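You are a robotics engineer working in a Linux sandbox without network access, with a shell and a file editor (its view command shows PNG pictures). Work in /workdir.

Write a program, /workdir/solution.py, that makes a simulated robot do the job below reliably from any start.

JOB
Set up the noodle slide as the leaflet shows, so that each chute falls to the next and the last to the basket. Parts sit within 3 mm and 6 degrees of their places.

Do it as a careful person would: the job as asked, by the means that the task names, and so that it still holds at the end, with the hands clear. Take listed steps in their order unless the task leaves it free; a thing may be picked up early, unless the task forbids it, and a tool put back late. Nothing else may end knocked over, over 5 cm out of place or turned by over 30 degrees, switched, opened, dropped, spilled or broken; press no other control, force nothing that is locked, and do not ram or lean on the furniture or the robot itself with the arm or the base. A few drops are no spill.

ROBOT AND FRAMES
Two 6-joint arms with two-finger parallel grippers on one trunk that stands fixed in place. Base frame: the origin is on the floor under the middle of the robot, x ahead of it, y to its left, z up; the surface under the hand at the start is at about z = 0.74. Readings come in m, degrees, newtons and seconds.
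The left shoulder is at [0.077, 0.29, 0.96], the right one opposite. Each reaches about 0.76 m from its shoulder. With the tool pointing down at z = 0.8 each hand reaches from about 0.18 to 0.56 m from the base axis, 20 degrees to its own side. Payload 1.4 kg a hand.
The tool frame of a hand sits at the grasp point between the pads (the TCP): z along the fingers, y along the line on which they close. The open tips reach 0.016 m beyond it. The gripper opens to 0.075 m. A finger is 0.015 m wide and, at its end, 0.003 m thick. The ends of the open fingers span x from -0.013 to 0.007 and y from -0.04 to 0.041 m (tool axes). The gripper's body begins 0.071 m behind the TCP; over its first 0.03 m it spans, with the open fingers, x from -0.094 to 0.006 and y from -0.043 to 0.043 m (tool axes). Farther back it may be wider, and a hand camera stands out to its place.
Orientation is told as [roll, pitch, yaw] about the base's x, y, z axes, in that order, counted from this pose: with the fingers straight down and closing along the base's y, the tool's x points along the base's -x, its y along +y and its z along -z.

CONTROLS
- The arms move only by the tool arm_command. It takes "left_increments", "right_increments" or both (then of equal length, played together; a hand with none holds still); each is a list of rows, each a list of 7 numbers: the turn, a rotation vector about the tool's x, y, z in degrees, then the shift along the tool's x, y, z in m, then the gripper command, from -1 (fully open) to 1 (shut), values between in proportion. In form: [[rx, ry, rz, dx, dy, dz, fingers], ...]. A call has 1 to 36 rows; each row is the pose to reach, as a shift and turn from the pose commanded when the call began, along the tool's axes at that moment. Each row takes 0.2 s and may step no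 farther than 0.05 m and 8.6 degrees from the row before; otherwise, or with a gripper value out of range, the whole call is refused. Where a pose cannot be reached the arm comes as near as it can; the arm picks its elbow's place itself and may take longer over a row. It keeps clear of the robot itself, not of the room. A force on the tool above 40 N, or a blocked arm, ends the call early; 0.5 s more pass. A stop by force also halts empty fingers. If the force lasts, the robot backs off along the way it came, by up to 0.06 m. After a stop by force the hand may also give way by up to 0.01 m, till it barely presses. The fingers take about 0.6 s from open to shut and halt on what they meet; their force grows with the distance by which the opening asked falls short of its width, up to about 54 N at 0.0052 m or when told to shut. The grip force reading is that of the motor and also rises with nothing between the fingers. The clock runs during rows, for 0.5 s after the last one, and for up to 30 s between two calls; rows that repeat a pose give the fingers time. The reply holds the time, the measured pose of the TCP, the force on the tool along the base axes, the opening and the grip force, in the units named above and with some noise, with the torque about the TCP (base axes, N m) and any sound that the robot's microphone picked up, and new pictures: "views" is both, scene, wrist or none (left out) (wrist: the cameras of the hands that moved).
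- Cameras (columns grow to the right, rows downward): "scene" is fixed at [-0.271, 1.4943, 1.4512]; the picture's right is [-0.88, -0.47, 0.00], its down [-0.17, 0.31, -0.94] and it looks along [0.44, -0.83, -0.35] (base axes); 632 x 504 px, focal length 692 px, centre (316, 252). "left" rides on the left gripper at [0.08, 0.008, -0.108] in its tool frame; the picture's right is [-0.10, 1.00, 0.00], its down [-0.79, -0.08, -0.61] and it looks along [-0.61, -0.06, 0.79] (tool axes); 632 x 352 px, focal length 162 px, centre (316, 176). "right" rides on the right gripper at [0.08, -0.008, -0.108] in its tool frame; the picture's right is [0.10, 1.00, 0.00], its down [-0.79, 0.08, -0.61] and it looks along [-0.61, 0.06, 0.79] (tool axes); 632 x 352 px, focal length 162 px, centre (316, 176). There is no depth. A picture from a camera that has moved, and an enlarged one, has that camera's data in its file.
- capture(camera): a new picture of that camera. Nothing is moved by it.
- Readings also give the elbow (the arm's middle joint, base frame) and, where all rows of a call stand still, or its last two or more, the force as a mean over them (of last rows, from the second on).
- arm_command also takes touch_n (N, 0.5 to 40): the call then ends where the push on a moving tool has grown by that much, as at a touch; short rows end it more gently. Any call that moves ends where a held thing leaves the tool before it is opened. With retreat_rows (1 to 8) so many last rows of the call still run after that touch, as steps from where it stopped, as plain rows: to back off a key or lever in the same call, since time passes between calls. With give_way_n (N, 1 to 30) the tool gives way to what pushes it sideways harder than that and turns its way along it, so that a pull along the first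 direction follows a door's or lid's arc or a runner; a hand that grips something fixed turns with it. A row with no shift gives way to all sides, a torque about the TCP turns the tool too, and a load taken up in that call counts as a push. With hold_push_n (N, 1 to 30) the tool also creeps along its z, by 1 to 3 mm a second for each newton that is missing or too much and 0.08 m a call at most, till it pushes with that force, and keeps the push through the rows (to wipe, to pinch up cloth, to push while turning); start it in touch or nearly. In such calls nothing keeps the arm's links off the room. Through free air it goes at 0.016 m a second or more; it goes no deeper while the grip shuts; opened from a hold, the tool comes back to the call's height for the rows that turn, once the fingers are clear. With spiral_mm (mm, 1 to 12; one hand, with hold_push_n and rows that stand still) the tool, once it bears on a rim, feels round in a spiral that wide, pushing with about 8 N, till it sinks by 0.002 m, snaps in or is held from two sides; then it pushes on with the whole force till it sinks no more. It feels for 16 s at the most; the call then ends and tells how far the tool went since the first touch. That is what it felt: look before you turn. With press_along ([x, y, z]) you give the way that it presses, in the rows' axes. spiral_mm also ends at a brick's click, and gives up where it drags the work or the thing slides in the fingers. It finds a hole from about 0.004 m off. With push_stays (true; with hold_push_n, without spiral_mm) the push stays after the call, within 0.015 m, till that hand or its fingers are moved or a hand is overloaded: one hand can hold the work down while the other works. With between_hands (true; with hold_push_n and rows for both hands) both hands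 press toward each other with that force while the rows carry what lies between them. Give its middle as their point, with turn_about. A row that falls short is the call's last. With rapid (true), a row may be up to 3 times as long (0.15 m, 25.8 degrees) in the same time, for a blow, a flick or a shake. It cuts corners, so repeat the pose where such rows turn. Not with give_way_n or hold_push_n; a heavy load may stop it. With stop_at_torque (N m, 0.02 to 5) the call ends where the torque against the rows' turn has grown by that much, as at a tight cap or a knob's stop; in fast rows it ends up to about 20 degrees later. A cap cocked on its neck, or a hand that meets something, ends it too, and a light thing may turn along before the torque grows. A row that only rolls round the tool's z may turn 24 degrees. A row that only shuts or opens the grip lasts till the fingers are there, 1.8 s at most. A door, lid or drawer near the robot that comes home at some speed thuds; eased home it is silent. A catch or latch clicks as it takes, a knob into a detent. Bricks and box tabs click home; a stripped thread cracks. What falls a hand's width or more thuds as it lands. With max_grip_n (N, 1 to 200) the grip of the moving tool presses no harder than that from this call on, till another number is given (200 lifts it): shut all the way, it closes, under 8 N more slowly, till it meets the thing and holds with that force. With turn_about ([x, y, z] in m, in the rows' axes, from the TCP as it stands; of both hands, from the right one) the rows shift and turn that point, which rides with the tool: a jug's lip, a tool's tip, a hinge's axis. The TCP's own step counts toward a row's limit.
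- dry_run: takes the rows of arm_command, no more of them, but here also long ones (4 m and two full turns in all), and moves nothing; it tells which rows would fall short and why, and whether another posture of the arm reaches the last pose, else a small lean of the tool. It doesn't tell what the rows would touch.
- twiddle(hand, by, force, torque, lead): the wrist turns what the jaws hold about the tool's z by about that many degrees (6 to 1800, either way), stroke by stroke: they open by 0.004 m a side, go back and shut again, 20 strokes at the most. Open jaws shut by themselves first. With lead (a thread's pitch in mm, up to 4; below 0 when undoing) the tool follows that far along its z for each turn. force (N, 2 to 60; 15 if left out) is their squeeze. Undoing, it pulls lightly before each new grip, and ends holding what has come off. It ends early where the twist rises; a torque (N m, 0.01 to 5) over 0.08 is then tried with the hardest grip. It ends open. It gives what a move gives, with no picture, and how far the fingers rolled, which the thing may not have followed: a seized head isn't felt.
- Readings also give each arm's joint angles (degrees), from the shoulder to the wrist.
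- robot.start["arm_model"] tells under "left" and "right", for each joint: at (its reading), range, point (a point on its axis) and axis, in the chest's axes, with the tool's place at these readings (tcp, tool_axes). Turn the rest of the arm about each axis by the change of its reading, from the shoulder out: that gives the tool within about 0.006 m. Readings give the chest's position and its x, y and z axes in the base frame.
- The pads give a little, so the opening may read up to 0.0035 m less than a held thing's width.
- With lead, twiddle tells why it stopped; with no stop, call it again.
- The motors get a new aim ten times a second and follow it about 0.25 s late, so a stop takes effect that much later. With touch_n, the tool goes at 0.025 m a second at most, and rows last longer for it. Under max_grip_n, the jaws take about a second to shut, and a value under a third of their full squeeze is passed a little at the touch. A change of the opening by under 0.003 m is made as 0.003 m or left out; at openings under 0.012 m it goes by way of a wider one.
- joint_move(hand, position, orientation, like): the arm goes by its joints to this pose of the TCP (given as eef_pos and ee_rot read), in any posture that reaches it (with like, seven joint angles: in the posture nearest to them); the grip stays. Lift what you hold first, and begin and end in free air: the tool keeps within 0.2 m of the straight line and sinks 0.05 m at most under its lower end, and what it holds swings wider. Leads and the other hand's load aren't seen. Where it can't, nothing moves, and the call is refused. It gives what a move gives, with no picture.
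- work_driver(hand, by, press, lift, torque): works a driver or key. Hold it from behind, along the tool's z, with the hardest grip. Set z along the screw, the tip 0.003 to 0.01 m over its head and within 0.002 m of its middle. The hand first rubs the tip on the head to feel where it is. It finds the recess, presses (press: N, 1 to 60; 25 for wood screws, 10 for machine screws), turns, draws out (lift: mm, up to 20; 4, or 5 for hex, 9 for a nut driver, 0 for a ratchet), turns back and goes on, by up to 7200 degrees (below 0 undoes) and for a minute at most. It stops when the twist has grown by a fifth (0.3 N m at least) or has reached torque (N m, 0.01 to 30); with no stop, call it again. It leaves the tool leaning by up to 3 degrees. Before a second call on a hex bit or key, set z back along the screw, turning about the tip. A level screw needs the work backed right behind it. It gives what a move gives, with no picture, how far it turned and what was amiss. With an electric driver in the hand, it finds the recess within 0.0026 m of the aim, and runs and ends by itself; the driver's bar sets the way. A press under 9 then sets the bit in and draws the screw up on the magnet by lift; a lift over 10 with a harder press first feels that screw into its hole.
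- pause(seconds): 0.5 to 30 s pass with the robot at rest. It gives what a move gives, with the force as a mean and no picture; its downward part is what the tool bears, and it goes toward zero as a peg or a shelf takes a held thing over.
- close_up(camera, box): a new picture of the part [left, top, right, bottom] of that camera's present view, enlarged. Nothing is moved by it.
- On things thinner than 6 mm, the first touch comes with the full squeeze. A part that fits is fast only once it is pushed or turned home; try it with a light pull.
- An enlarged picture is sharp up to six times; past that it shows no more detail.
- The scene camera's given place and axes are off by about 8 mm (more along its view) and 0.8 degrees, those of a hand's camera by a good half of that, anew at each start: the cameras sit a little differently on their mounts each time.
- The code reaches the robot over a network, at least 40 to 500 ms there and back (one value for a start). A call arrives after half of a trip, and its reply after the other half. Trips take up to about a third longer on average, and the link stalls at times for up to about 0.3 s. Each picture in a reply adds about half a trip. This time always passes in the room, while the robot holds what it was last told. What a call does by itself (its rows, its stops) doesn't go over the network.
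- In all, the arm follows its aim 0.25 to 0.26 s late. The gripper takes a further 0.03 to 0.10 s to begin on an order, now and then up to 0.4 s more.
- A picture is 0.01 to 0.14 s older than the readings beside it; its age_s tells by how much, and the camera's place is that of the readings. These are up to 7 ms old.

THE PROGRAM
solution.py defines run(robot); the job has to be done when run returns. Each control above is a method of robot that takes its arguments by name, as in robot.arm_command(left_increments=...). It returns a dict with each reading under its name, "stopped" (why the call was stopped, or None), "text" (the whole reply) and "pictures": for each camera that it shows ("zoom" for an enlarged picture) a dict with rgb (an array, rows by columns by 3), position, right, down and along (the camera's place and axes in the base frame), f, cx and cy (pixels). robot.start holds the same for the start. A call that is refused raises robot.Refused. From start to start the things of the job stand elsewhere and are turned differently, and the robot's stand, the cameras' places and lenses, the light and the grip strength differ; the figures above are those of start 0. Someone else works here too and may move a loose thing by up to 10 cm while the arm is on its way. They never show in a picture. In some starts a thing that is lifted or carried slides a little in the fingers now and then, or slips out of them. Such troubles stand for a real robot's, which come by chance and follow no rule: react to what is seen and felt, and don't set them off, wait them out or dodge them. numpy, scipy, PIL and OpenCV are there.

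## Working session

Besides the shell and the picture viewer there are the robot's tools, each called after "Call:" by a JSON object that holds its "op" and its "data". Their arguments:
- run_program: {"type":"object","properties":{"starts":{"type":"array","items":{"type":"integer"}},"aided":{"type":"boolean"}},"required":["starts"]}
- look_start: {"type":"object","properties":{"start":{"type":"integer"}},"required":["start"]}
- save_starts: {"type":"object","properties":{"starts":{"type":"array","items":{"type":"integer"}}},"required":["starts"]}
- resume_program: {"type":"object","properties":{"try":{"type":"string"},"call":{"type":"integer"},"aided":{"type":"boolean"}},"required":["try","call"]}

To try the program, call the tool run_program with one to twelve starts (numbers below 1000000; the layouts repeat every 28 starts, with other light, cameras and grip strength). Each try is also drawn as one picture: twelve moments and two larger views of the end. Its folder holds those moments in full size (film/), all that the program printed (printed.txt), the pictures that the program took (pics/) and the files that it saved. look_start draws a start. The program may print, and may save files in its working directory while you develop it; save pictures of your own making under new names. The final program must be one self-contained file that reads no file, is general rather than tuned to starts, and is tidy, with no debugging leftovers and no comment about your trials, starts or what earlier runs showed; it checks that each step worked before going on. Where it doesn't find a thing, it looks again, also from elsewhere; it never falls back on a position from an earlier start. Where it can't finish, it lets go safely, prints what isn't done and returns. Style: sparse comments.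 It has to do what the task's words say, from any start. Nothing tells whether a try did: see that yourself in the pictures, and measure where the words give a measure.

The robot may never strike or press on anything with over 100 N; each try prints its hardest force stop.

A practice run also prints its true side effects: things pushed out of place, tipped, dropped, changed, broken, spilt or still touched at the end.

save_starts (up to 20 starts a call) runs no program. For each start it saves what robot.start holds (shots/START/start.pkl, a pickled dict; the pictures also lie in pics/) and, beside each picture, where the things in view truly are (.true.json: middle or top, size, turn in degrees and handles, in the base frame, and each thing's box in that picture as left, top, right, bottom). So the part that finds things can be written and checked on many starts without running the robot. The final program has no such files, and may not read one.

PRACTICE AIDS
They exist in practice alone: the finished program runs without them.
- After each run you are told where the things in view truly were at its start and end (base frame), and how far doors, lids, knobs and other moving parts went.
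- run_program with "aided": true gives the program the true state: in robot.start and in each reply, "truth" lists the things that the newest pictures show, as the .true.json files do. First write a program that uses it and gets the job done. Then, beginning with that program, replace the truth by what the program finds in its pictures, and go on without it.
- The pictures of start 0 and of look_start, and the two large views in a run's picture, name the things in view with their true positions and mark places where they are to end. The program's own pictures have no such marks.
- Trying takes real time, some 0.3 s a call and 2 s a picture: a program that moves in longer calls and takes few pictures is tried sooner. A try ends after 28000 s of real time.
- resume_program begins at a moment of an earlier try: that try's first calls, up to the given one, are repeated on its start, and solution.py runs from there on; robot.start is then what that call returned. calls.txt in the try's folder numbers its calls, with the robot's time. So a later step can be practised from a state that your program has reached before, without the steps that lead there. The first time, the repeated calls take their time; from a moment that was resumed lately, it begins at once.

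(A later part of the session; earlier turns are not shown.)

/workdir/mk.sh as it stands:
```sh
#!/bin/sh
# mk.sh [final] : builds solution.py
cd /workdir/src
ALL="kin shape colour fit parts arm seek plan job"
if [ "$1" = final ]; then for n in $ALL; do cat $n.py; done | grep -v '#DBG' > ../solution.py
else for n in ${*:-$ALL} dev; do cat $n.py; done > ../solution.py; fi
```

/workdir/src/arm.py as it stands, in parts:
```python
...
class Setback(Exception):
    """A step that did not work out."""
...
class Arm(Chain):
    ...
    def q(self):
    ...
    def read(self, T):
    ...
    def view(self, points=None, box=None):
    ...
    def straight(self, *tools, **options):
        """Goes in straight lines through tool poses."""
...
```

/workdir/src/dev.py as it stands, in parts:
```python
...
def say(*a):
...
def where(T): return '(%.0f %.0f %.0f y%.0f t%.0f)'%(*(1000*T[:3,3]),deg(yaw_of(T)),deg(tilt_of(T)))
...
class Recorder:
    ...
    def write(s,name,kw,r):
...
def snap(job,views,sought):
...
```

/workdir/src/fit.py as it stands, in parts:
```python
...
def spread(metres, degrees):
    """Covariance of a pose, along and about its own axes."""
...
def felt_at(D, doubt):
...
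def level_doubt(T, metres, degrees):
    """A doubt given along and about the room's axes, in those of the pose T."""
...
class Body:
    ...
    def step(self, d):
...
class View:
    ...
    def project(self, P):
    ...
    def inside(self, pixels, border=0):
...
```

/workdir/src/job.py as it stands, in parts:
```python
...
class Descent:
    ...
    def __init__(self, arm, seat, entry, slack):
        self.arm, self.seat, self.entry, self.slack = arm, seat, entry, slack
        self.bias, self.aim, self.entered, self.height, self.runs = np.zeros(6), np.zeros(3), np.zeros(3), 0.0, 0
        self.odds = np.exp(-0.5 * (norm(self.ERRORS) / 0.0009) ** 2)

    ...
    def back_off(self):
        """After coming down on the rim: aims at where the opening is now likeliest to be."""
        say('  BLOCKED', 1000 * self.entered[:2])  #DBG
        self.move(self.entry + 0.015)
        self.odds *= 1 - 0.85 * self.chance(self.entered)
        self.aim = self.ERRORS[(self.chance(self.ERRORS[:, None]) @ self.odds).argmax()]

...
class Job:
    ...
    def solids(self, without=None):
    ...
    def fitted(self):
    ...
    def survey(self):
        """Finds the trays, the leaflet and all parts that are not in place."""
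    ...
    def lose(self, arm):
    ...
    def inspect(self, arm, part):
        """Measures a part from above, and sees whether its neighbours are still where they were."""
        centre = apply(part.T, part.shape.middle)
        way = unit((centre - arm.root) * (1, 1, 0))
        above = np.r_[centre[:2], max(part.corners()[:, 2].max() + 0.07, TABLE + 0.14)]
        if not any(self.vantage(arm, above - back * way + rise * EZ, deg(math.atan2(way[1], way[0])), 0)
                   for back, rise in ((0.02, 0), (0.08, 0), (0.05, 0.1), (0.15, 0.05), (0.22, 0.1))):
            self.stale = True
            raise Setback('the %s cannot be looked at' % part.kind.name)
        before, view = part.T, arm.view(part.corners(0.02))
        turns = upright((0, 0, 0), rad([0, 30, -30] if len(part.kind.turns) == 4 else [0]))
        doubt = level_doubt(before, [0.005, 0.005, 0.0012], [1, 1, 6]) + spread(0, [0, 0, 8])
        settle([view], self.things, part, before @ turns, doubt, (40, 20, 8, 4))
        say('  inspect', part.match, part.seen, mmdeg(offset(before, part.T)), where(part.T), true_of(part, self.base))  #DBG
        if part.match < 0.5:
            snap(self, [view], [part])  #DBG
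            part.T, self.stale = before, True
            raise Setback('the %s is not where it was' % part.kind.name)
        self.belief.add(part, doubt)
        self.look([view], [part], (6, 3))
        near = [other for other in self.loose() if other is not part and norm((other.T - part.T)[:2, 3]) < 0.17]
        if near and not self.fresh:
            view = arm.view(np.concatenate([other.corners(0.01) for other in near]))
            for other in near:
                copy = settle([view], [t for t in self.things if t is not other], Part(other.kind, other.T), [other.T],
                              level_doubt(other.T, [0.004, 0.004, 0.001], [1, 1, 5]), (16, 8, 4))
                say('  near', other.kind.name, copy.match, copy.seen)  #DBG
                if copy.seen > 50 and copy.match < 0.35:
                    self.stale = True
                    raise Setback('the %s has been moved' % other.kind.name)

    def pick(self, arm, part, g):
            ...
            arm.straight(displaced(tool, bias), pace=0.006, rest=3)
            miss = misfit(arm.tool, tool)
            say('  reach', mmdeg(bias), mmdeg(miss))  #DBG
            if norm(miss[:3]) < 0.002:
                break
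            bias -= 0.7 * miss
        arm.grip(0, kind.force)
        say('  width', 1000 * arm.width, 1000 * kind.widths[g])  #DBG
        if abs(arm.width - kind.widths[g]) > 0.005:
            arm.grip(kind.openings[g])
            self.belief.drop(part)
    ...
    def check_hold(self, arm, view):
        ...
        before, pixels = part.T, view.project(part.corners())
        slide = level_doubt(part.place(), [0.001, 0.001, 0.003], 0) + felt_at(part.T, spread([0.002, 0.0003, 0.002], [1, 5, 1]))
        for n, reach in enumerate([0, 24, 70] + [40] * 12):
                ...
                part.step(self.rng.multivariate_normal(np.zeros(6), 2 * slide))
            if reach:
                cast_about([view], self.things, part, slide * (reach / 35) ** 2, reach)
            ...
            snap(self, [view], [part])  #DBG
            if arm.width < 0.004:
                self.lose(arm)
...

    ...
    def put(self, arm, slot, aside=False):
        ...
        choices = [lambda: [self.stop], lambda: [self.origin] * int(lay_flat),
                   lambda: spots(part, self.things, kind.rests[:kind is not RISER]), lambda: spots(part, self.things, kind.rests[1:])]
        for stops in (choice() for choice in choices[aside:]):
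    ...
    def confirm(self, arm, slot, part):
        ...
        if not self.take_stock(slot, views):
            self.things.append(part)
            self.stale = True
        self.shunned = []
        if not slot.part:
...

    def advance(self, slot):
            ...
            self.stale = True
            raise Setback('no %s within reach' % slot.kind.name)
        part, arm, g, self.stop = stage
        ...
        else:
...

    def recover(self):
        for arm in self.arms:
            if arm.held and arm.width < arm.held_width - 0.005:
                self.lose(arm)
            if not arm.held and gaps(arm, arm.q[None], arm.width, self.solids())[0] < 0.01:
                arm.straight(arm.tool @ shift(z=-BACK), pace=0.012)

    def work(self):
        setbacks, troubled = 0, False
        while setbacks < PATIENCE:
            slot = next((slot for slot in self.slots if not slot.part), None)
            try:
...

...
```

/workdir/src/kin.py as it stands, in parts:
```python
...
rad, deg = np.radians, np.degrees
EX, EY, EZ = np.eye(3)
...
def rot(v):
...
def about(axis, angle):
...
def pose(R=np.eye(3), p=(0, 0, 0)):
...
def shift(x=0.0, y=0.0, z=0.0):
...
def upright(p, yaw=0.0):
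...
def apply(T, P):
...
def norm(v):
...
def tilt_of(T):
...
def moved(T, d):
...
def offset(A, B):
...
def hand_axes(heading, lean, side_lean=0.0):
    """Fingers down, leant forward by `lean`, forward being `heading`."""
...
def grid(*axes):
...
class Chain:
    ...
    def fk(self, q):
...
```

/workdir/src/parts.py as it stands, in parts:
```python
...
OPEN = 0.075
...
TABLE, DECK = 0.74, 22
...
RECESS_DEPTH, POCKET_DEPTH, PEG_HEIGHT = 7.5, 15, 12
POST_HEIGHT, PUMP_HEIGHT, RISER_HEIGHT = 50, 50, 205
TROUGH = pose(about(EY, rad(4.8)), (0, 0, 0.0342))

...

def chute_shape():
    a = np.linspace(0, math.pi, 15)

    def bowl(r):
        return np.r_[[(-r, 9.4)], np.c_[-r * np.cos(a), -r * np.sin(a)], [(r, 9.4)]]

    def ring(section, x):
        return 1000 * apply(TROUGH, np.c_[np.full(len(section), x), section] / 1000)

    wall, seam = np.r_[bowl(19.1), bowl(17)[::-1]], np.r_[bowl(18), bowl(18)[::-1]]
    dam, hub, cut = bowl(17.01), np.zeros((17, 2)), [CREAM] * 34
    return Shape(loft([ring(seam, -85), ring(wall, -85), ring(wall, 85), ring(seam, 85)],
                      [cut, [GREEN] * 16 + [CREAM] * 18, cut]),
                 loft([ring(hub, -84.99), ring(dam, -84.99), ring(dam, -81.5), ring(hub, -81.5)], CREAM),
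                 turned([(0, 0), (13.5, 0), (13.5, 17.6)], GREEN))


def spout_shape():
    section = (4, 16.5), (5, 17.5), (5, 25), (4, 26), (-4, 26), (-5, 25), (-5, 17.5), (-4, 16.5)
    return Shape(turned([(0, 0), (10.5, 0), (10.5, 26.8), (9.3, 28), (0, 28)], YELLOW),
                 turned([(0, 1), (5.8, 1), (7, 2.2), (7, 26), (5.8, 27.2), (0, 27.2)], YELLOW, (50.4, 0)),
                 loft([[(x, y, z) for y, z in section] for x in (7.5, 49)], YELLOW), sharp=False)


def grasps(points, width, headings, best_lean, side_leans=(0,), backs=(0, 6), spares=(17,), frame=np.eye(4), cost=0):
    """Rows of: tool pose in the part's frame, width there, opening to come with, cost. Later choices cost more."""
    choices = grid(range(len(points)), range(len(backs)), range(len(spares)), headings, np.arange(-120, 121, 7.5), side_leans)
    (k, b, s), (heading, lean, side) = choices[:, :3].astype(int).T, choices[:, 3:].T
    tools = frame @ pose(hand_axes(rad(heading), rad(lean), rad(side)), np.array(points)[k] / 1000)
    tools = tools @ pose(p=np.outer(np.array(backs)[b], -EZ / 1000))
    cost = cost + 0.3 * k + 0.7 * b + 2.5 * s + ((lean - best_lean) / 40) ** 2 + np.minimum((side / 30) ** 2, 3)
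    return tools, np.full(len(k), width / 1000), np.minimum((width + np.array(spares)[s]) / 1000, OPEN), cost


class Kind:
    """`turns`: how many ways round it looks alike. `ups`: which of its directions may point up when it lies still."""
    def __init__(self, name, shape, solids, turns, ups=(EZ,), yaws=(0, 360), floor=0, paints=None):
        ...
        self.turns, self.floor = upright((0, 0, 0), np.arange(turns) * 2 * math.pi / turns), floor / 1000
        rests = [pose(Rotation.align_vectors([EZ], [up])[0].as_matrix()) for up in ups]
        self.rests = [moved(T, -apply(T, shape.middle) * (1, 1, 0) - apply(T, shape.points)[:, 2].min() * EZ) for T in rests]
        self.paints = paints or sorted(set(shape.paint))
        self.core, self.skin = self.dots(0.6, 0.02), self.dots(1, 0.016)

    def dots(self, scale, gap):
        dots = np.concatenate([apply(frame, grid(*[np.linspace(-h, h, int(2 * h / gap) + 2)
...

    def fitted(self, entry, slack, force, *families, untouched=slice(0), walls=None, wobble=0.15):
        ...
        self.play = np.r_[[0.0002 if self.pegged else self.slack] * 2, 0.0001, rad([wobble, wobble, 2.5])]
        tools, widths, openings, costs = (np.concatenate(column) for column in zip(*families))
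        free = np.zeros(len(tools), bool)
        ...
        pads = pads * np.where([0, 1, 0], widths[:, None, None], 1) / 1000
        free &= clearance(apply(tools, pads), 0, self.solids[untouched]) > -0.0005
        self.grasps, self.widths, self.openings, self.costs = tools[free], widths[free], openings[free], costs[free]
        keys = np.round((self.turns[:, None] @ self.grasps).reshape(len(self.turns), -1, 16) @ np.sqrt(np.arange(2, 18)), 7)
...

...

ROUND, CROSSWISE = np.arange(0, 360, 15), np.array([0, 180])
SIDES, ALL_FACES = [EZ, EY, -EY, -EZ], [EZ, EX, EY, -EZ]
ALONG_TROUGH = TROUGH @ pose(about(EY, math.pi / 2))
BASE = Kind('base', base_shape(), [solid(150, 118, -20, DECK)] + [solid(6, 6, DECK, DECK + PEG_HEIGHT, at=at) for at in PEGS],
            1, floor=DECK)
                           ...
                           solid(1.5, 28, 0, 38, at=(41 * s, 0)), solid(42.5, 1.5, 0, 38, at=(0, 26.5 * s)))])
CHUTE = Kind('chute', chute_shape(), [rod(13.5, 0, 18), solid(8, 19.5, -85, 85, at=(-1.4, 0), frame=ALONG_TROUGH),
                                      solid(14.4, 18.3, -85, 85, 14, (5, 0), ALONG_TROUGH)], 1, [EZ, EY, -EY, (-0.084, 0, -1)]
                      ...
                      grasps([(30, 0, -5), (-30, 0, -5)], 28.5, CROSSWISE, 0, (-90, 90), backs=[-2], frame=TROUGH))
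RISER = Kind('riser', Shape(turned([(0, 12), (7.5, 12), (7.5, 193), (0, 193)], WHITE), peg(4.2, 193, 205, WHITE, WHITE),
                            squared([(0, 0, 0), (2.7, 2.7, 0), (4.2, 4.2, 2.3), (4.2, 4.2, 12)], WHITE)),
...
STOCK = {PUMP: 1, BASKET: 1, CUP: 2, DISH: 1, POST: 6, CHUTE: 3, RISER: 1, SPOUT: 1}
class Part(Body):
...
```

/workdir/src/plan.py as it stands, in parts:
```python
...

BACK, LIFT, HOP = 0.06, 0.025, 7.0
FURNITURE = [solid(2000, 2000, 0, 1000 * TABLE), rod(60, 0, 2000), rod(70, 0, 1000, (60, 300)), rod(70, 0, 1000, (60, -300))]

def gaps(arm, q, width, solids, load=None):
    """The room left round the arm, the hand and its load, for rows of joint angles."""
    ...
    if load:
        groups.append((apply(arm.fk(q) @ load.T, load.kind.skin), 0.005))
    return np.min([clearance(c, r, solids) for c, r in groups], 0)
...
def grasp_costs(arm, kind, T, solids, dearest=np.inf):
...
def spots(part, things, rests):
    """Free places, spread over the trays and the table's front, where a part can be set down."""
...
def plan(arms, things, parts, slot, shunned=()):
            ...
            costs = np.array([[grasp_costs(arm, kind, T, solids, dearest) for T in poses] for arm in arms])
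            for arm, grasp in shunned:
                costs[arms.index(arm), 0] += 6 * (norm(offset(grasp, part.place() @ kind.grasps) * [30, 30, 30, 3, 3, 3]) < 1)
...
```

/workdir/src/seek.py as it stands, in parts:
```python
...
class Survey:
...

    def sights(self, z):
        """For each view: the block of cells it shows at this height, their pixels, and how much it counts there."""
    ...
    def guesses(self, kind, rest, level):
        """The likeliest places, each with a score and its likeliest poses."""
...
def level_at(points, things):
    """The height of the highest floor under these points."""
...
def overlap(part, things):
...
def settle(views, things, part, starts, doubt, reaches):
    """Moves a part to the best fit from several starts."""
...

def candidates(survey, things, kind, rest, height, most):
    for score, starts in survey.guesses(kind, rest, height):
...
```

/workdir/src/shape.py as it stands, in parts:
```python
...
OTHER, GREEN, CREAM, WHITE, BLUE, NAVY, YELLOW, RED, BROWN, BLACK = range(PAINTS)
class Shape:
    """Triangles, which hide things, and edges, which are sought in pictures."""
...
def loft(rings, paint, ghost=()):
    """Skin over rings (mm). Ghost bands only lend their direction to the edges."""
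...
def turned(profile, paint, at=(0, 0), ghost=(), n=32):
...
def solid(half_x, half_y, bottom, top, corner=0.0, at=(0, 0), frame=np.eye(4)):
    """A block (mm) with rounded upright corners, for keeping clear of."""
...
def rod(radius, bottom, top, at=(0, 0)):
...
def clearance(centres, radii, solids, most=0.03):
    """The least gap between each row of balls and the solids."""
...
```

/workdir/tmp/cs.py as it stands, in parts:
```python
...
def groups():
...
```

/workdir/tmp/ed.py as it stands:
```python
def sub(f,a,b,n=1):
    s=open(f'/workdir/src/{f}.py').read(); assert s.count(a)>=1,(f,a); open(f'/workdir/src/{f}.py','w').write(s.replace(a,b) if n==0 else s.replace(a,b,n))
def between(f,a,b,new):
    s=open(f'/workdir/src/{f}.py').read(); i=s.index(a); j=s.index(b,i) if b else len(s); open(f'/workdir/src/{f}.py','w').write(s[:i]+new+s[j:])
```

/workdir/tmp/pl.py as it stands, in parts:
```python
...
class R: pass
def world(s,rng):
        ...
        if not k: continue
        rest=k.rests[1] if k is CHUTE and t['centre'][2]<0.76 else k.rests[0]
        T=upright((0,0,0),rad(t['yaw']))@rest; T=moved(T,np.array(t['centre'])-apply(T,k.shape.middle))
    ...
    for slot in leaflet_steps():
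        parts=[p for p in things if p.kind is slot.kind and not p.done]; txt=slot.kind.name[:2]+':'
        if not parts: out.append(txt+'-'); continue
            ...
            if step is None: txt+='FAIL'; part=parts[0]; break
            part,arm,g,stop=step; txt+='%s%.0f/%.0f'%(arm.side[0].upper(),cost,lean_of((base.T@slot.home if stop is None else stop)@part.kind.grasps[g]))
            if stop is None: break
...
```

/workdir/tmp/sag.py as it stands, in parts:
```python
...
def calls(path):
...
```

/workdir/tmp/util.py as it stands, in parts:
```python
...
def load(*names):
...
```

```bash
cd /workdir/tmp && cp -r ../src ../old/src020 && cat > e1.py <<'EOF'
from ed import *
sub('plan',"FURNITURE = [solid(2000, 2000, 0, 1000 * TABLE), rod(60, 0, 2000), rod(70, 0, 1000, (60, 300)), rod(70, 0, 1000, (60, -300))]",
"""FURNITURE = [solid(2000, 2000, 0, 1000 * TABLE), solid(168, 450, 0, 868), rod(60, 0, 2000),
             rod(70, 0, 1000, (60, 300)), rod(70, 0, 1000, (60, -300))]""")
sub('parts',"TROUGH = pose(about(EY, rad(4.8)), (0, 0, 0.0342))","TROUGH = pose(about(EY, rad(5)), (0, 0, 0.03565))")
between('parts',"def chute_shape():","def spout_shape():",'''def chute_shape():
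    a = np.linspace(0, math.pi, 15)

    def bowl(r):
        return np.r_[[(-r, 8)], np.c_[-r * np.cos(a), -r * np.sin(a)], [(r, 8)]]

    def ring(section, x):
        return 1000 * apply(TROUGH, np.c_[np.full(len(section), x), section] / 1000)

    def wall(outer, inner, x):
        return ring(np.r_[bowl(outer), [(18.8, 8)], bowl(inner)[::-1], [(-18.8, 8)]], x)

    def seam(x, way):
        rings = [ring(np.r_[bowl(r), bowl(r)[::-1]], x) for r in (20, 18.8, 17)]
        return loft(rings[::way], [GREEN, CREAM][::way], ghost=[0, 1])

    dam, hub = bowl(17.01), np.zeros((17, 2))
    return Shape(loft([wall(18.8, 18.8, -85), wall(20, 17, -85), wall(20, 17, 85), wall(18.8, 18.8, 85)],
                      [[GREEN] * 17 + [CREAM] * 18 + [GREEN]] * 3), seam(-85, 1), seam(85, 1),
                 loft([ring(hub, -84.99), ring(dam, -84.99), ring(dam, -81.5), ring(hub, -81.5)], CREAM),
                 turned([(0, 0), (14, 0), (14, 17.6)], GREEN))


def chute_walls():
    staves = [solid(85, 3.5, -20, -17, frame=TROUGH @ pose(about(EX, rad(a)))) for a in range(-80, 81, 20)]
    sides = [solid(85, 1.5, -3, 8, at=(0, y), frame=TROUGH) for y in (-18.5, 18.5)]
    return staves + sides + [solid(1.75, 17, -15, 8, at=(-83.25, 0), frame=TROUGH), rod(14, 0, 17)]


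''')
between('parts',"CHUTE = Kind(","RISER = Kind(",'''ON_AXIS = [(x, 0, 0) for x in (0, 20, -20, 40, -40)]
CHUTE = Kind('chute', chute_shape(),
             [rod(14, 0, 18), solid(7, 20, -85, 85, at=(-1, 0), frame=ALONG_TROUGH), solid(14, 19.5, -85, 85, 14, (6, 0), ALONG_TROUGH)],
             1, [TROUGH[:3, :3] @ up if up is not EZ else up for up in (EZ, (0, 1, 0.17), (0, -1, 0.17), -EZ)]
             ).fitted(PEG_HEIGHT, 1.7, 200, grasps(ON_AXIS, 40, CROSSWISE, 10, frame=TROUGH),
                      grasps(ON_AXIS, 41, CROSSWISE, 10, (-20, -10, 10, 20), backs=[-1], frame=TROUGH),
                      grasps([(0, 0, -4)], 28, ROUND, 90, backs=(9, 5), frame=pose(about(EX, math.pi)), cost=ROUGH),
                      grasps([(-83.25, y, z) for y, z in ((0, 6), (4, 8), (-4, 8))], 3.5, CROSSWISE + 90, 20, backs=(0, 4),
                             frame=TROUGH, cost=ROUGH + 2), walls=chute_walls())
''')
sub('parts',"ROUND, CROSSWISE = np.arange(0, 360, 15), np.array([0, 180])","ROUND, CROSSWISE, ROUGH = np.arange(0, 360, 15), np.array([0, 180]), 4")
sub('parts',"np.minimum((side / 30) ** 2, 3)\n    return tools, np.full(len(k), width / 1000), np.minimum((width + np.array(spares)[s]) / 1000, OPEN), cost",
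 "(side / 20) ** 2\n    return tools, np.full(len(k), width / 1000), np.minimum((width + np.array(spares)[s]) / 1000, OPEN), total, np.full(len(k), cost >= ROUGH)")
sub('parts',"    cost = cost + 0.3 * k","    total = cost + 0.3 * k")
sub('parts','"""Rows of: tool pose in the part\'s frame, width there, opening to come with, cost. Later choices cost more."""',
 '"""Rows of: tool pose in the part\'s frame, width there, opening to come with, cost, whether too rough for fitting."""')
sub('parts',"tools, widths, openings, costs = (np","tools, widths, openings, costs, rough = (np")
sub('parts',"self.grasps, self.widths, self.openings, self.costs = tools[free], widths[free], openings[free], costs[free]",
 "self.grasps, self.widths, self.openings, self.costs, self.rough = (a[free] for a in (tools, widths, openings, costs, rough))")
sub('parts',"free &= clearance(apply(tools, pads), 0, self.solids[untouched]) > -0.0005","free &= clearance(apply(tools, pads), 0, self.solids[untouched]) > -0.0005")
between('parts',"        rests = [pose(Rotation","        self.paints","        self.rests = [self.resting(Rotation.align_vectors([EZ], [up])[0].as_matrix()) for up in ups]\n")
sub('parts',"    def dots(self, scale, gap):",'''    def resting(self, R):
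        """The pose, turned so, that stands on the origin."""
        return pose(R, -(R @ self.shape.middle) * (1, 1, 0) - (self.shape.points @ R[2]).min() * EZ)

    def dots(self, scale, gap):''')
sub('plan',"            for arm, grasp in shunned:","            costs[:, 1] += 3 * HOP * kind.rough\n            for arm, grasp in shunned:")
sub('plan',"        groups.append((apply(arm.fk(q) @ load.T, load.kind.skin), 0.005))","        skin = apply(arm.fk(q) @ load.T, load.kind.skin)\n        groups += [(skin, 0.005), (skin - SAG * EZ, 0.005)]")
sub('plan',"BACK, LIFT, HOP = 0.06, 0.025, 7.0","BACK, LIFT, SAG, HOP = 0.06, 0.028, 0.015, 7.0")
EOF
python e1.py && python - <<'EOF'
import re
s=open('pl.py').read()
s=s.replace("p.kind is slot.kind and not p.done","p.kind is slot.kind and not getattr(p,'done',0)")
s=s.replace("rest=k.rests[1] if k is CHUTE","rest=k.rests[1] if k is CHUTE")
s=s.replace("txt+='%s%.0f/%.0f'%(arm.side[0].upper(),cost,","txt+='%s%.0f[w%.0f]/%.0f'%(arm.side[0].upper(),cost,1000*part.kind.widths[g],")
open('pl.py','w').write(s)
EOF
python - <<'EOF'
from pl import *
for w in np.unique(CHUTE.widths):
    k=CHUTE.widths==w; print(w,k.sum(),CHUTE.costs[k].min(), 'z-lean',np.unique(np.round(deg(np.arccos(-CHUTE.grasps[k][:,2,2]))/10)*10))
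for r in CHUTE.rests: print(deg(tilt_of(r)), r[:3,3])
EOF
(python pl.py 0 4 7 13 > p1.txt &  python pl.py 1 2 3 5 > p2.txt; wait); cat p1.txt p2.txt | sed 's/\[w26\]//g'
```

```text
0.0035 54 6.00390625 z-lean [ 0. 10. 20. 30. 40. 50.]
0.028 770 4.0 z-lean [ 70.  80.  90. 100. 110. 120. 130. 140. 150. 160. 170. 180.  nan]
0.04 449 0.00390625 z-lean [  0.  10.  20.  30.  40.  50.  60.  70.  80.  90. 100. 110. 120.]
0.041 796 0.25390625 z-lean [ 10.  20.  30.  40.  50.  60.  70.  80.  90. 100. 110. 120.]
0.0 [ 0.0005 -0.     -0.    ]
80.38901736429702 [0.0009 0.0251 0.014 ]
80.38901736429702 [ 0.0009 -0.0251  0.014 ]
175.00000000000009 [-0.0027  0.      0.0435]
0 28s pu:R0[w40]/30 ba:L0[w56]/30 cu:R0[w53]/23 cu:R0[w53]/15 di:L0[w45]/15 po:R0/23 po:L0/38 po:R0/38 ch:L0[w40]/10 po:R1/53 po:R1/53 ch:L0[w40]/20 po:R1/45 ch:L11[w41]/41>L3[w41]/34 ri:R0[w15]/60 sp:R9[w21]/30>R2[w21]/53
4 26s pu:R1[w40]/23 ba:L0[w56]/15 cu:R0[w53]/23 cu:R0[w53]/8 di:L0[w45]/15 po:R0/23 po:L0/38 po:R0/38 ch:L0[w40]/10 po:R1/53 po:R0/45 ch:L0[w40]/20 po:R1/45 ch:L11[w41]/41>R3[w41]/57 ri:R0[w15]/60 sp:R9[w21]/30>R2[w21]/53
7 25s pu:R0[w40]/15 ba:L0[w56]/8 cu:R0[w53]/8 cu:R0[w53]/8 di:L1[w45]/30 po:R0/23 po:R0/23 po:R0/23 ch:R0[w40]/42 po:R0/23 po:R0/30 ch:L8[w40]/5>R0[w41]/27 po:R1/8 ch:L2[w41]/44 ri:R1[w15]/53 sp:R7[w21]/30>R0[w21]/30
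13 34s pu:R0[w40]/30 ba:L0[w56]/30 cu:R0[w53]/15 cu:R0[w53]/8 di:L0[w45]/23 po:R0/23 po:R0/38 po:R0/38 ch:L0[w40]/17 po:R0/38 po:R1/45 ch:L0[w41]/22 po:R1/45 ch:FAIL ri:R0[w15]/60 sp:R2[w21]/53
1 18s pu:R0[w40]/30 ba:L1[w56]/37 cu:R0[w53]/30 cu:R0[w53]/30 di:L0[w45]/7 po:L0/30 po:L0/30 po:R0/22 ch:L0[w40]/12 po:L0/30 po:R0/30 ch:L8[w40]/2>L1[w41]/28 po:R0/30 ch:L7[w41]/37 ri:R0[w15]/68 sp:R4[w68]/37
2 23s pu:R0[w40]/15 ba:L0[w56]/8 cu:R0[w53]/8 cu:R0[w53]/8 di:L0[w45]/23 po:R0/38 po:R0/38 po:R0/23 ch:L0[w40]/20 po:R0/38 po:R0/30 ch:L8[w40]/12>L1[w41]/58 po:R0/30 ch:L8[w41]/16>R0[w40]/25 ri:R0[w15]/60 sp:R0[w21]/30
3 26s pu:R0[w40]/30 ba:L0[w56]/38 cu:R0[w53]/23 cu:R0[w53]/15 di:L0[w45]/23 po:R0/23 po:R0/38 po:R0/38 ch:L0[w40]/18 po:R0/38 po:R1/45 ch:L1[w41]/22 po:R1/45 ch:L10[w41]/24>L2[w41]/60 ri:R0[w15]/60 sp:R11[w21]/30>R3[w21]/53
5 19s pu:R1[w40]/38 ba:L1[w56]/23 cu:R0[w53]/23 cu:R0[w53]/15 di:L0[w45]/0 po:R0/23 po:L0/38 po:R0/38 ch:L0[w40]/10 po:R1/53 po:R0/45 ch:L0[w40]/20 po:R0/45 ch:L3[w41]/28 ri:R0[w15]/60 sp:R10[w21]/23>R2[w21]/53<stdin>:3: RuntimeWarning: invalid value encountered in arccos
```

```bash
cd /workdir/tmp && cat > cov.py <<'EOF'
from pl import *
things,base,arms=world(13,np.random.default_rng(13))
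kind={k.name:k for k in STOCK}[sys.argv[1]]
for ri in map(int,sys.argv[2].split(',')):
  print('rest',ri)
  for x,y in (0.3,0.2),(0.45,0.35),(0.6,0.35),(0.65,0.35),(0.69,0.35),(0.72,0.35):
    out=[]
    for yaw in range(-180,180,30):
        T=upright((x,y,0.74),rad(yaw))@kind.rests[ri]
        c=grasp_costs(arms[0],kind,T,FURNITURE); g=c.argmin()
        out.append('%4.0f/%-2.0f'%(c[g],1000*kind.widths[g]) if np.isfinite(c[g]) else '   -   ')
    print(x,y,*out)
EOF
python cov.py chute 0,2,3; python - <<'EOF'
import json
for c in 'scene','left':
  for t in json.load(open(f'/workdir/shots/13/pics/000_{c}.true.json'))['things']:
    if 'chute' in t['name']: print(t)
EOF
```

```text
rest 0
0.3 0.2    0/40    0/40    0/40    0/40    0/40    0/40    0/40    0/40    0/40    0/40    0/40    0/40
0.45 0.35    0/40    0/40    0/40    0/40    0/40    0/40    0/40    0/40    0/40    0/40    0/40    0/40
0.6 0.35    0/40    0/40    0/40    0/41    0/41    0/40    0/40    0/40    0/41    0/41    0/41    0/40
0.65 0.35    0/40    0/40    0/41    1/41    1/41    0/41    0/40    0/41    1/41    1/41    0/41    0/40
0.69 0.35    0/40    0/41    1/41    3/4     1/41    1/41    1/40    1/40    1/41    3/4     1/41    0/41
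0.72 0.35    0/40    1/41    1/41    4/4     3/4     1/41    1/40    1/40    2/41    3/4     2/41    1/41
rest 2
0.3 0.2    2/28    5/4     6/4     4/4     3/28    2/28    2/28    2/28    2/28    2/28    2/28    2/28
0.45 0.35    2/28    2/28    -       -       -       3/28    2/28    2/28    2/28    2/28    2/28    2/28
0.6 0.35    3/28    2/28    -       -       -       6/28    3/28    3/4     -       -       -       -   
0.65 0.35    -       5/28    -       -       -       6/28    5/28    3/4     -       -       -       -   
0.69 0.35    -       -       -       -       -       -       -       4/4     -       -       -       -   
0.72 0.35    -       -       -       -       -       -       -       6/4     -       -       -       -   
rest 3
0.3 0.2    2/28    2/28    2/28    2/28    2/28    2/28    3/28    2/28    2/28    2/28    2/28    2/28
0.45 0.35    2/28    2/28    2/28    2/28    2/28    2/28    2/28    2/28    2/28    2/28    2/28    2/28
0.6 0.35    2/28    2/28    2/28    2/28    2/28    2/28    2/28    2/28    2/28    2/28    2/28    2/28
0.65 0.35    2/28    2/28    2/28    2/28    2/28    2/28    2/28    2/28    2/28    2/28    2/28    2/28
0.69 0.35    2/28    2/28    2/28    2/28    2/28    2/28    2/28    2/28    2/28    2/28    2/28    2/28
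0.72 0.35    2/28    2/28    2/28    2/28    2/28    2/28    2/28    2/28    2/28    2/28    2/28    2/28
{'name': 'bamboo chute', 'centre': [0.443, 0.256, 0.77], 'size': [0.172, 0.04, 0.051], 'yaw': -90.0, 'tilt': 0, 'foot_top_z': [0.745, 0.796], 'box': [156, 208, 195, 257]}
{'name': 'bamboo chute', 'centre': [0.517, 0.256, 0.77], 'size': [0.172, 0.04, 0.051], 'yaw': -90.0, 'tilt': 0, 'foot_top_z': [0.745, 0.796], 'box': [194, 204, 237, 251]}
{'name': 'bamboo chute', 'centre': [0.684, 0.348, 0.758], 'size': [0.172, 0.04, 0.051], 'yaw': -58.0, 'tilt': 80, 'foot_top_z': [0.733, 0.783], 'box': [253, 195, 322, 230]}
{'name': 'bamboo chute', 'centre': [0.443, 0.256, 0.77], 'size': [0.172, 0.04, 0.051], 'yaw': -90.0, 'tilt': 0, 'foot_top_z': [0.745, 0.796], 'box': [361, 174, 441, 196]}
{'name': 'bamboo chute', 'centre': [0.517, 0.256, 0.77], 'size': [0.172, 0.04, 0.051], 'yaw': -90.0, 'tilt': 0, 'foot_top_z': [0.745, 0.796], 'box': [359, 201, 432, 216]}
{'name': 'bamboo chute', 'centre': [0.684, 0.348, 0.758], 'size': [0.172, 0.04, 0.051], 'yaw': -58.0, 'tilt': 80, 'foot_top_z': [0.733, 0.783]}
```

```bash
cd /workdir/tmp && python - <<'EOF'
import json
for s in range(14):
    tr={}
    for c in 'scene','left','right':
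        for t in json.load(open(f'/workdir/shots/{s}/pics/000_{c}.true.json'))['things']: tr[(t['name'],tuple(t['centre']))]=t
    ch=sorted([t for t in tr.values() if 'chute' in t['name']],key=lambda t:t['centre'][0])
    print(s,*['(%.0f %.0f y%.0f t%s)'%(1000*t['centre'][0],1000*t['centre'][1],t['yaw'],t['tilt']) for t in ch], '| tilted:',[(t['name'],t['tilt']) for t in tr.values() if t.get('tilt') and 'chute' not in t['name']], '| maxx', *['%s %.2f'%(t['name'][:6],t['centre'][0]) for t in tr.values() if t['centre'][0]>0.6 and 'chute' not in t['name']])
EOF
```

```text
0 (458 307 y-92 t0) (532 304 y-92 t0) (689 356 y-10 t0) | tilted: [] | maxx
1 (457 403 y-91 t0) (531 402 y-91 t0) (605 401 y-91 t0) | tilted: [] | maxx
2 (443 256 y-90 t0) (517 256 y-90 t0) (591 256 y-90 t0) | tilted: [] | maxx post p 0.61
3 (469 251 y-89 t0) (543 253 y-89 t0) (616 255 y-89 t0) | tilted: [] | maxx
4 (443 306 y-90 t0) (517 306 y-90 t0) (649 410 y-45 t0) | tilted: [] | maxx post p 0.65
5 (443 306 y-90 t0) (517 306 y-90 t0) (596 378 y92 t0) | tilted: [] | maxx
6 (390 203 y-88 t0) (464 205 y-88 t0) (649 291 y-159 t2) | tilted: [] | maxx
7 (393 206 y-90 t0) (467 206 y-90 t0) (651 288 y72 t0) | tilted: [] | maxx
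8 (446 356 y-93 t0) (520 352 y-93 t0) (619 439 y-82 t0) | tilted: [] | maxx
9 (443 356 y-90 t0) (517 356 y-90 t0) (613 375 y103 t0) | tilted: [] | maxx
10 (430 303 y-94 t0) (504 299 y-94 t0) (655 344 y-143 t1) | tilted: [] | maxx post p 0.65
11 (443 306 y-90 t0) (517 306 y-90 t0) (591 306 y-90 t0) | tilted: [] | maxx
12 (443 256 y-90 t0) (517 256 y-90 t0) (591 256 y-90 t0) | tilted: [] | maxx post p 0.61 water  0.61
13 (443 256 y-90 t0) (517 256 y-90 t0) (684 348 y-58 t80) | tilted: [] | maxx
```

```bash
cd /workdir/tmp && cat > e2.py <<'EOF'
from ed import *
between('parts',"                      grasps([(0, 0, -4)], 28","RISER = Kind(",'''                      grasps([(0, 0, -4), (0, 0, -1)], 28, CROSSWISE + 90, 120, (-15, 0, 15), (8,), frame=pose(about(EX, math.pi)), cost=ROUGH),
                      *[grasps([(0, -22, -8), (0, -22, -12)], 44.5, CROSSWISE, 20, (-8, 0, 8), (0,), frame=pose(about(EX, math.pi / 2)) @ side, cost=ROUGH)
                        for side in ()],
                      grasps([(0, 8, 22), (0, 12, 22)], 44.5, CROSSWISE, 0, (-90,), backs=[0], cost=ROUGH),
                      grasps([(0, -8, 22), (0, -12, 22)], 44.5, CROSSWISE, 0, (90,), backs=[0], cost=ROUGH),
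                      grasps([(x, y, 11) for x in (0, 40, -40) for y in (18.5, -18.5)], 3.5, CROSSWISE, 10, (-12, 0, 12), [0],
                             frame=TROUGH, cost=ROUGH + 1),
                      grasps([(-83.25, y, z) for y, z in ((0, 6), (4, 8), (-4, 8))], 3, CROSSWISE + 90, 20, backs=(0, 4),
                             frame=TROUGH, cost=ROUGH + 2), walls=chute_walls())
''')
EOF
python e2.py; python - <<'EOF'
from pl import *
T=pose(hand_axes(0,rad(30),rad(-90))); print(T[:3,:3].round(2))
T=pose(hand_axes(np.pi,rad(30),rad(-90))); print(T[:3,:3].round(2))
EOF
```

```text
[[-0.87  0.    0.5 ]
 [-0.5   0.   -0.87]
 [-0.   -1.   -0.  ]]
[[ 0.87 -0.   -0.5 ]
 [ 0.5  -0.    0.87]
 [-0.   -1.   -0.  ]]
```

```bash
cd /workdir/tmp && cat > e2.py <<'EOF'
from ed import *
between('parts',"                      *[grasps([(0, -22","                      grasps([(x, y, 11)",'''                      grasps([(0, 0, 22)], 44.5, CROSSWISE, 10, (-98, -90, -82, 82, 90, 98), (10, 15), cost=ROUGH),
''')
sub('parts',"(side / 20) ** 2\n","np.minimum((side / 20) ** 2, 1)\n")
EOF
python e2.py; sed -i 's/%4.0f\/%-2.0f/%4.0f\/%-4.1f/; s/   -   /    -    /' cov.py; python cov.py chute 2 | sed 's/  */ /g' | column -t; python - <<'EOF'
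from pl import *
for w in np.unique(CHUTE.widths):
    k=CHUTE.widths==w; print(w,k.sum(),CHUTE.costs[k].min(), 'z-lean',np.unique(np.round(deg(np.arccos(-.9999*CHUTE.grasps[k][:,2,2]))/10)*10))
EOF
```

```text
0.003 54 6.00390625 z-lean [10. 20. 30. 40. 50.]
0.0035 594 5.00390625 z-lean [  0.  10.  20.  30.  40.  50.  60.  70.  80.  90. 100. 110.]
0.028 88 4.140625 z-lean [ 70.  80.  90. 100. 110. 120. 130. 140. 150. 160. 170. 180.]
0.04 449 0.00390625 z-lean [  0.  10.  20.  30.  40.  50.  60.  70.  80.  90. 100. 110. 120.]
0.041 796 0.25390625 z-lean [ 10.  20.  30.  40.  50.  60.  70.  80.  90. 100. 110. 120.]
0.0445 410 5.00390625 z-lean [ 80.  90. 100.]bash: column: command not found
```

```bash
cd /workdir/tmp && sed -i 's/%4.0f\/%-4.1f/%2.0f\/%-4.1f/; s/    -    /   -   /' cov.py; python cov.py chute 2
```

```text
rest 2
0.3 0.2  2/28.0  3/44.5  3/44.5  3/44.5  3/44.5  2/28.0  2/28.0  2/28.0  2/28.0  2/28.0  2/28.0  2/28.0
0.45 0.35  2/28.0  2/28.0  3/44.5  3/44.5  3/44.5  3/44.5  2/28.0  2/28.0  2/28.0  2/28.0  2/28.0  2/28.0
0.6 0.35  3/44.5  3/44.5  3/44.5  3/44.5  3/44.5  3/44.5  3/44.5  3/44.5  3/44.5  3/3.5   3/3.5   3/44.5
0.65 0.35  3/44.5  3/44.5  3/44.5  3/44.5  3/44.5  3/44.5  3/44.5  3/3.5   3/3.5   3/3.5   3/3.5   3/3.5 
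0.69 0.35  3/44.5  3/44.5  3/44.5 11/28.0  3/44.5  3/44.5  3/44.5  3/3.5   3/3.5   3/3.5   3/3.5   3/3.5 
0.72 0.35  3/44.5  3/44.5  4/44.5 11/28.0  7/44.5  3/44.5  3/44.5  3/3.5   3/3.5   3/3.5   3/3.5   3/3.5 
```

```bash
cd /workdir/tmp && grep -h 'find' ../runs/020_start{0,5,13}/log.txt | sed -E 's/^\[[0-9]+ p[0-9]+ ([0-9]+)s\] find/\1/; s/\([^)]*\)//g' | awk '!s[$0]++' | head -42 | tr '\n' ';'; cat > e3.py <<'EOF'
from ed import *
between('seek',"def candidates(",None,'''def tumble(views, things, part):
    """Tries a part as leaning on something. Gives the doubt that goes with that, if it then suits the views better."""
    before, floor = dict(vars(part)), apply(part.T, part.shape.points)[:, 2].min()
    place, doubt = np.r_[apply(part.T, part.shape.middle)[:2], floor], level_doubt(part.T, [0.008, 0.008, 0.005], [12, 12, 15])
    tips = rot(np.r_[grid(*[[-0.35, 0, 0.35]] * 2, [0]), grid(*[[-0.12, 0.12]] * 2, [0])])
    settle(views, things, part, [moved(part.kind.resting(R @ part.T[:3, :3]), place) for R in tips], doubt, (20, 10, 5, 3))
    if part.detail > before['detail'] + 0.06 and apply(part.T, part.shape.points)[:, 2].min() > TABLE - 0.005:
        return doubt
    vars(part).update(before)


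def candidates(survey, things, kind, rest, height, most):
    for score, starts in survey.guesses(kind, rest, height):
        part = Part(kind, starts[0])
        centre = apply(part.T, kind.shape.middle)
        level = level_at(centre if kind in STOCK else apply(part.T, kind.core), things)
        starts = [moved(T, (level - height) * EZ) for T in starts]
        part.T = starts[0]
        if abs(level - height) < 0.01 and overlap(part, things) < 0.1 and (level == TABLE or kind in STOCK):
            doubt = level_doubt(part.T, [0.006, 0.006, 0.002], [1.5, 1.5, 15])
            yield settle(survey.showing(part), things, part, starts, doubt, (10, 5, 3))
            most -= 1
            if not most:
                return


def find(survey, things, kind, count, enough):
    """Adds up to `count` things of a kind; it is sought lying in other ways, on the base or leaning only if need be."""
    found, parts = [], []

    def accept(least):
        parts.sort(key=lambda part: -part.match)
        for part in parts:
            if len(found) < count and part.match > least and part.seen > 30 and part not in found and overlap(part, found) < 0.1:
                found.append(part)

    for rests, height in (kind.rests[:1], 0.003), (kind.rests[1:], 0.003), (kind.rests * (kind in STOCK), BASE.floor):
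        if len(found) < count:
            parts += [part for rest in rests for part in candidates(survey, things + found, kind, rest, TABLE + height, count - len(found) + 3)]
            accept(0.75)
    if len(found) < count and kind in STOCK:
        for part in [part for part in parts if part not in found and overlap(part, found) < 0.1][:count - len(found) + 3]:
            tumble(survey.showing(part), things + found, part)
    accept(enough)
    say('find', kind.name, *['%.2f%s%s' % (p.match, where(p.T), '*' * (p in found)) for p in parts[:count + 2] if p.match > 0.4])  #DBG
    things += found
''')
sub('seek','''    def sights(self, z):''','''    def showing(self, part):
        return [view for view in self.views if view.inside(view.project(apply(part.T, part.shape.middle)), -60)]

    def sights(self, z):''')
sub('job','''        turns = upright((0, 0, 0), rad([0, 30, -30] if len(part.kind.turns) == 4 else [0]))
''','''        turns = upright((0, 0, 0), rad([0, 30, -30] if len(part.kind.turns) == 4 else [0, 180] if part.kind is CHUTE else [0]))
''')
sub('job','''(40, 20, 8, 4))
        say('  inspect',''','''(40, 20, 8, 4))
        if part.match < 0.85:
            say('  tight', part.match, part.detail)  #DBG
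            leaning = tumble([view], self.things, part)
            doubt = doubt if leaning is None else leaning
        say('  inspect',''')
sub('job','''        if part.match < 0.5:
            snap(self, [view], [part])  #DBG
            part.T, self.stale = before, True
''','''        if part.match < 0.5 or norm(offset(before, part.T)[:3]) > 0.03:
            snap(self, [view], [part])  #DBG
            part.T = before
''')
sub('job','''            self.stale = True
            raise Setback('the %s cannot be looked at\'''','''            raise Setback('the %s cannot be looked at\'''')
sub('job','''                    self.stale = True
                    raise Setback('the %s has been moved\'''','''                    raise Setback('the %s has been moved\'''')
sub('job','''            self.stale = True
            raise Setback('no %s within''','''            raise Setback('no %s within''')
sub('job','''            self.things.append(part)
            self.stale = True
''','''            self.things.append(part)
''')
between('job',"    def recover(self):","    def work(self):",'''    def recover(self):
        """Gets the hands clear; with nothing in them, everything is looked at anew."""
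        for arm in self.arms:
            if arm.held and arm.width < arm.held_width - min(0.005, arm.held_width / 2):
                self.lose(arm)
        self.stale = self.stale or not any(arm.held for arm in self.arms)
        for arm in self.arms:
            if gaps(arm, arm.q[None], arm.width, self.solids(arm.held), arm.held)[0] < 0.005:
                arm.straight(moved(arm.tool, LIFT * EZ) if arm.held else arm.tool @ shift(z=-BACK), pace=0.008)

''')
sub('job',"0.0009) ** 2)","0.0012) ** 2)")
sub('job',"1 - 0.85 * self.chance","1 - 0.95 * self.chance")
between('job',"        slide = level_doubt(part.place(), [0.001, 0.001, 0.003], 0)","            if reach:",'''        slide = level_doubt(part.place(), [0.001, 0.001, 0.003], 0) + felt_at(part.T, spread([0.002, 0.0003, 0.002], [1.5, 5, 1.5]))
        down = np.r_[-part.place()[2, :3], 0, 0, 0]
        for n, reach in enumerate([0, 24, 70] + [40] * 24):
            if n > 2:
                if max(t[1] for t in tries) > 0.75:
                    break
                part.step(self.rng.multivariate_normal(down * self.rng.uniform(0, 0.022), 2 * slide))
''')
sub('job','''lambda: spots(part, self.things, kind.rests[1:])]''','''lambda: spots(part, self.things, kind.rests[1:]),
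                   lambda: spots(part, self.things, [kind.resting(hand_axes(0, rad(20)) @ part.T[:3, :3])])]''')
sub('job',"if arm.width < 0.004:","if arm.width < min(0.004, arm.held_width / 2):")
sub('job',"if abs(arm.width - kind.widths[g]) > 0.005:","if abs(arm.width - kind.widths[g]) > 0.005 or arm.width < 0.0006:")
EOF
python e3.py; cd ..; grep -h "width" runs/020_start*/log.txt | awk '{print $5,$6}' | sort -n | uniq -c | head -5; grep -n "width" -i /dev/null; python - <<'EOF'
import pickle
f=open('/workdir/runs/020_start5/calls.pkl','rb')
for i in range(70):
    n,kw,r=pickle.load(f)
    if i in (66,67,68,69) and n=='arm_command': print(i,r['right_width'],r['right_grasp_force'],r['right_eef_pos'],r['text'][:400].replace('\n',' | '))
EOF
```

```text
62 red tray 0.79* 0.43;64 brown tray 0.89* 0.44 0.44 0.40;81 leaflet 0.98* 0.73 0.73 0.83;92 chute 0.79* 0.85* 0.91* 0.47 0.57;96 post 0.96* 0.96* 0.97* 0.93* 0.95* 0.93*;98 cup 0.85* 0.86*;99 basket 0.98* 0.42 0.45;101 pump 0.93* 0.55;103 spout 0.84*;104 dish 0.91*;115 riser 0.85*;61 red tray 0.83* 0.50 0.42 0.41;63 brown tray 0.76*;80 leaflet 0.99* 0.79 0.73 0.77;92 chute 0.88* 0.84* 0.94*;96 post 0.96* 0.92* 0.93* 0.92* 0.95* 0.89*;96 cup 0.79* 0.81*;98 basket 0.95* 0.40;99 pump 0.96*;101 spout 0.81*;101 dish 0.96*;107 riser 0.80*;151 red tray 0.88* 0.55 0.46 0.43;151 brown tray 0.75*;157 leaflet 0.97* 0.87 0.76 0.71;161 chute 0.88* 0.82* 0.92* 0.55;162 post 0.97* 0.93* 0.85* 0.87* 0.97* 0.91*;162 cup 0.81* 0.81*;163 basket 0.94* 0.44;163 pump 0.41 0.70*;164 spout 0.83* 0.44;164 dish 0.90*;167 riser 0.88*;60 red tray 0.83*;61 brown tray 0.90* 0.49;83 leaflet 0.76 0.98* 0.76 0.75;95 chute 0.85* 0.83* 0.54;109 chute 0.88 0.47 0.93* 0.49 0.46 0.67;113 post 0.88* 0.89* 0.93* 0.95* 0.94* 0.92*;114 cup 0.88* 0.88*;115 basket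 0.97* 0.47 0.48;116 pump 0.95*;      1 0.2 39.0
      1 13.4 15.0
      6 25.5 26.0
      3 25.6 26.0
     13 25.8 26.0
66 0.0398 35.0 [0.5971, -0.2095, 0.8134] time_s: 153.7 | left_eef_pos: [0.3583, 0.4272, 1.1931] | left_ee_rot: [-4.0, -79.1, 27.1] | left_ft_force: [0.4, 0.5, 0.6] | left_wrist_torque: [-0.01, 0.07, -0.02] | left_width: 0.075 | left_grasp_force: 0.0 | left_joint angles: [-23.3, -35.2, 0.0, 114.1, 22.0, 89.7, 0.7] | left_elbow: [-0.061, 0.2482, 1.1759] | right_eef_pos: [0.5971, -0.2095, 0.8134] | right_ee_rot: [3.1, -29.6, 10.8] | right_ft_force: [0.5, -0.2, -
67 0.0 29.5 [0.5907, -0.1283, 0.8711] time_s: 156.6 | left_eef_pos: [0.3583, 0.4271, 1.193] | left_ee_rot: [-3.8, -79.1, 26.8] | left_ft_force: [0.0, -0.1, 0.4] | left_wrist_torque: [0.01, 0.01, 0.01] | left_width: 0.075 | left_grasp_force: 0.1 | left_joint angles: [-23.3, -35.2, 0.0, 114.1, 22.0, 89.6, 0.7] | left_elbow: [-0.061, 0.2482, 1.1759] | right_eef_pos: [0.5907, -0.1283, 0.8711] | right_ee_rot: [0.0, -30.3, 2.1] | right_ft_force: [2.8, 0.9, 0.9] | 
68 0.0 29.2 [0.5903, -0.1285, 0.8706] time_s: 158.2 | left_eef_pos: [0.3583, 0.427, 1.193] | left_ee_rot: [-3.8, -79.1, 26.8] | left_ft_force: [0.3, 0.3, 0.0] | left_mean force: [-0.07, 0.15, 0.16] | left_wrist_torque: [0.02, 0.02, 0.0] | left_width: 0.075 | left_grasp_force: 0.1 | left_joint angles: [-23.3, -35.2, 0.0, 114.1, 22.0, 89.6, 0.7] | left_elbow: [-0.061, 0.2482, 1.1759] | right_eef_pos: [0.5903, -0.1285, 0.8706] | right_ee_rot: [0.0, -30.2, 2.1
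69 0.0 29.2 [0.3439, -0.4401, 1.1695] time_s: 163.8 | left_eef_pos: [0.3583, 0.4271, 1.1931] | left_ee_rot: [-3.8, -79.1, 26.8] | left_ft_force: [-0.2, -0.2, 0.6] | left_mean force: [-0.05, -0.06, 0.13] | left_wrist_torque: [0.0, -0.01, -0.02] | left_width: 0.075 | left_grasp_force: 0.1 | left_joint angles: [-23.3, -35.2, 0.0, 114.1, 22.0, 89.6, 0.7] | left_elbow: [-0.061, 0.2482, 1.1759] | right_eef_pos: [0.3439, -0.4401, 1.1695] | right_ee_rot: [9.2, -73
```

```bash
cd /workdir && ./mk.sh && python -m pyflakes solution.py 2>/dev/null | head; python -c "import solution" && cat tmp/replay.py
```

```text
# replay.py run [own] : runs solution.py (or the run's own) on the recorded replies
from show import *
class Done(BaseException): pass
class Fake:
    class Refused(Exception): pass
    def __init__(s,d,until=1e9):
        s.d,s.calls,s.n,s.until=d,stream(d+'/calls.pkl'),0,until; s.start=s.fill(0)
    def fill(s,n):
        r=s.calls[n][2]
        for k,p in r['pictures'].items(): p['rgb']=np.array(Image.open(picfile(s.d,n,k)).convert('RGB')); p['n']=n
        return r
    def __getattr__(s,name):
        def call(**kw):
            s.n+=1
            if s.n>=len(s.calls) or s.n>s.until: raise Done('end')
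            if s.calls[s.n][0]!=name: raise Done('diverged at %d'%s.n)
            r=s.fill(s.n); D=s.G['DEV']; D['calls']=s.n; D['truth']=r.get('truth') or D['truth']; return r
        return call
def replay(r,own=False,until=1e9):
    d=rundir(r); g={'__name__':'sol'}; exec(compile(open(d+'/solution.py' if own else '/workdir/solution.py').read(),'solution.py','exec'),g)
    g['DEV'].update(replay=True,logname='/workdir/tmp/replay.log'); f=Fake(d,until); f.G=g; job=g['Job'](f)
    try: job.work()
    except Done as e: print(e)
    return job,g
if __name__=='__main__': replay(sys.argv[1],len(sys.argv)>2)
```

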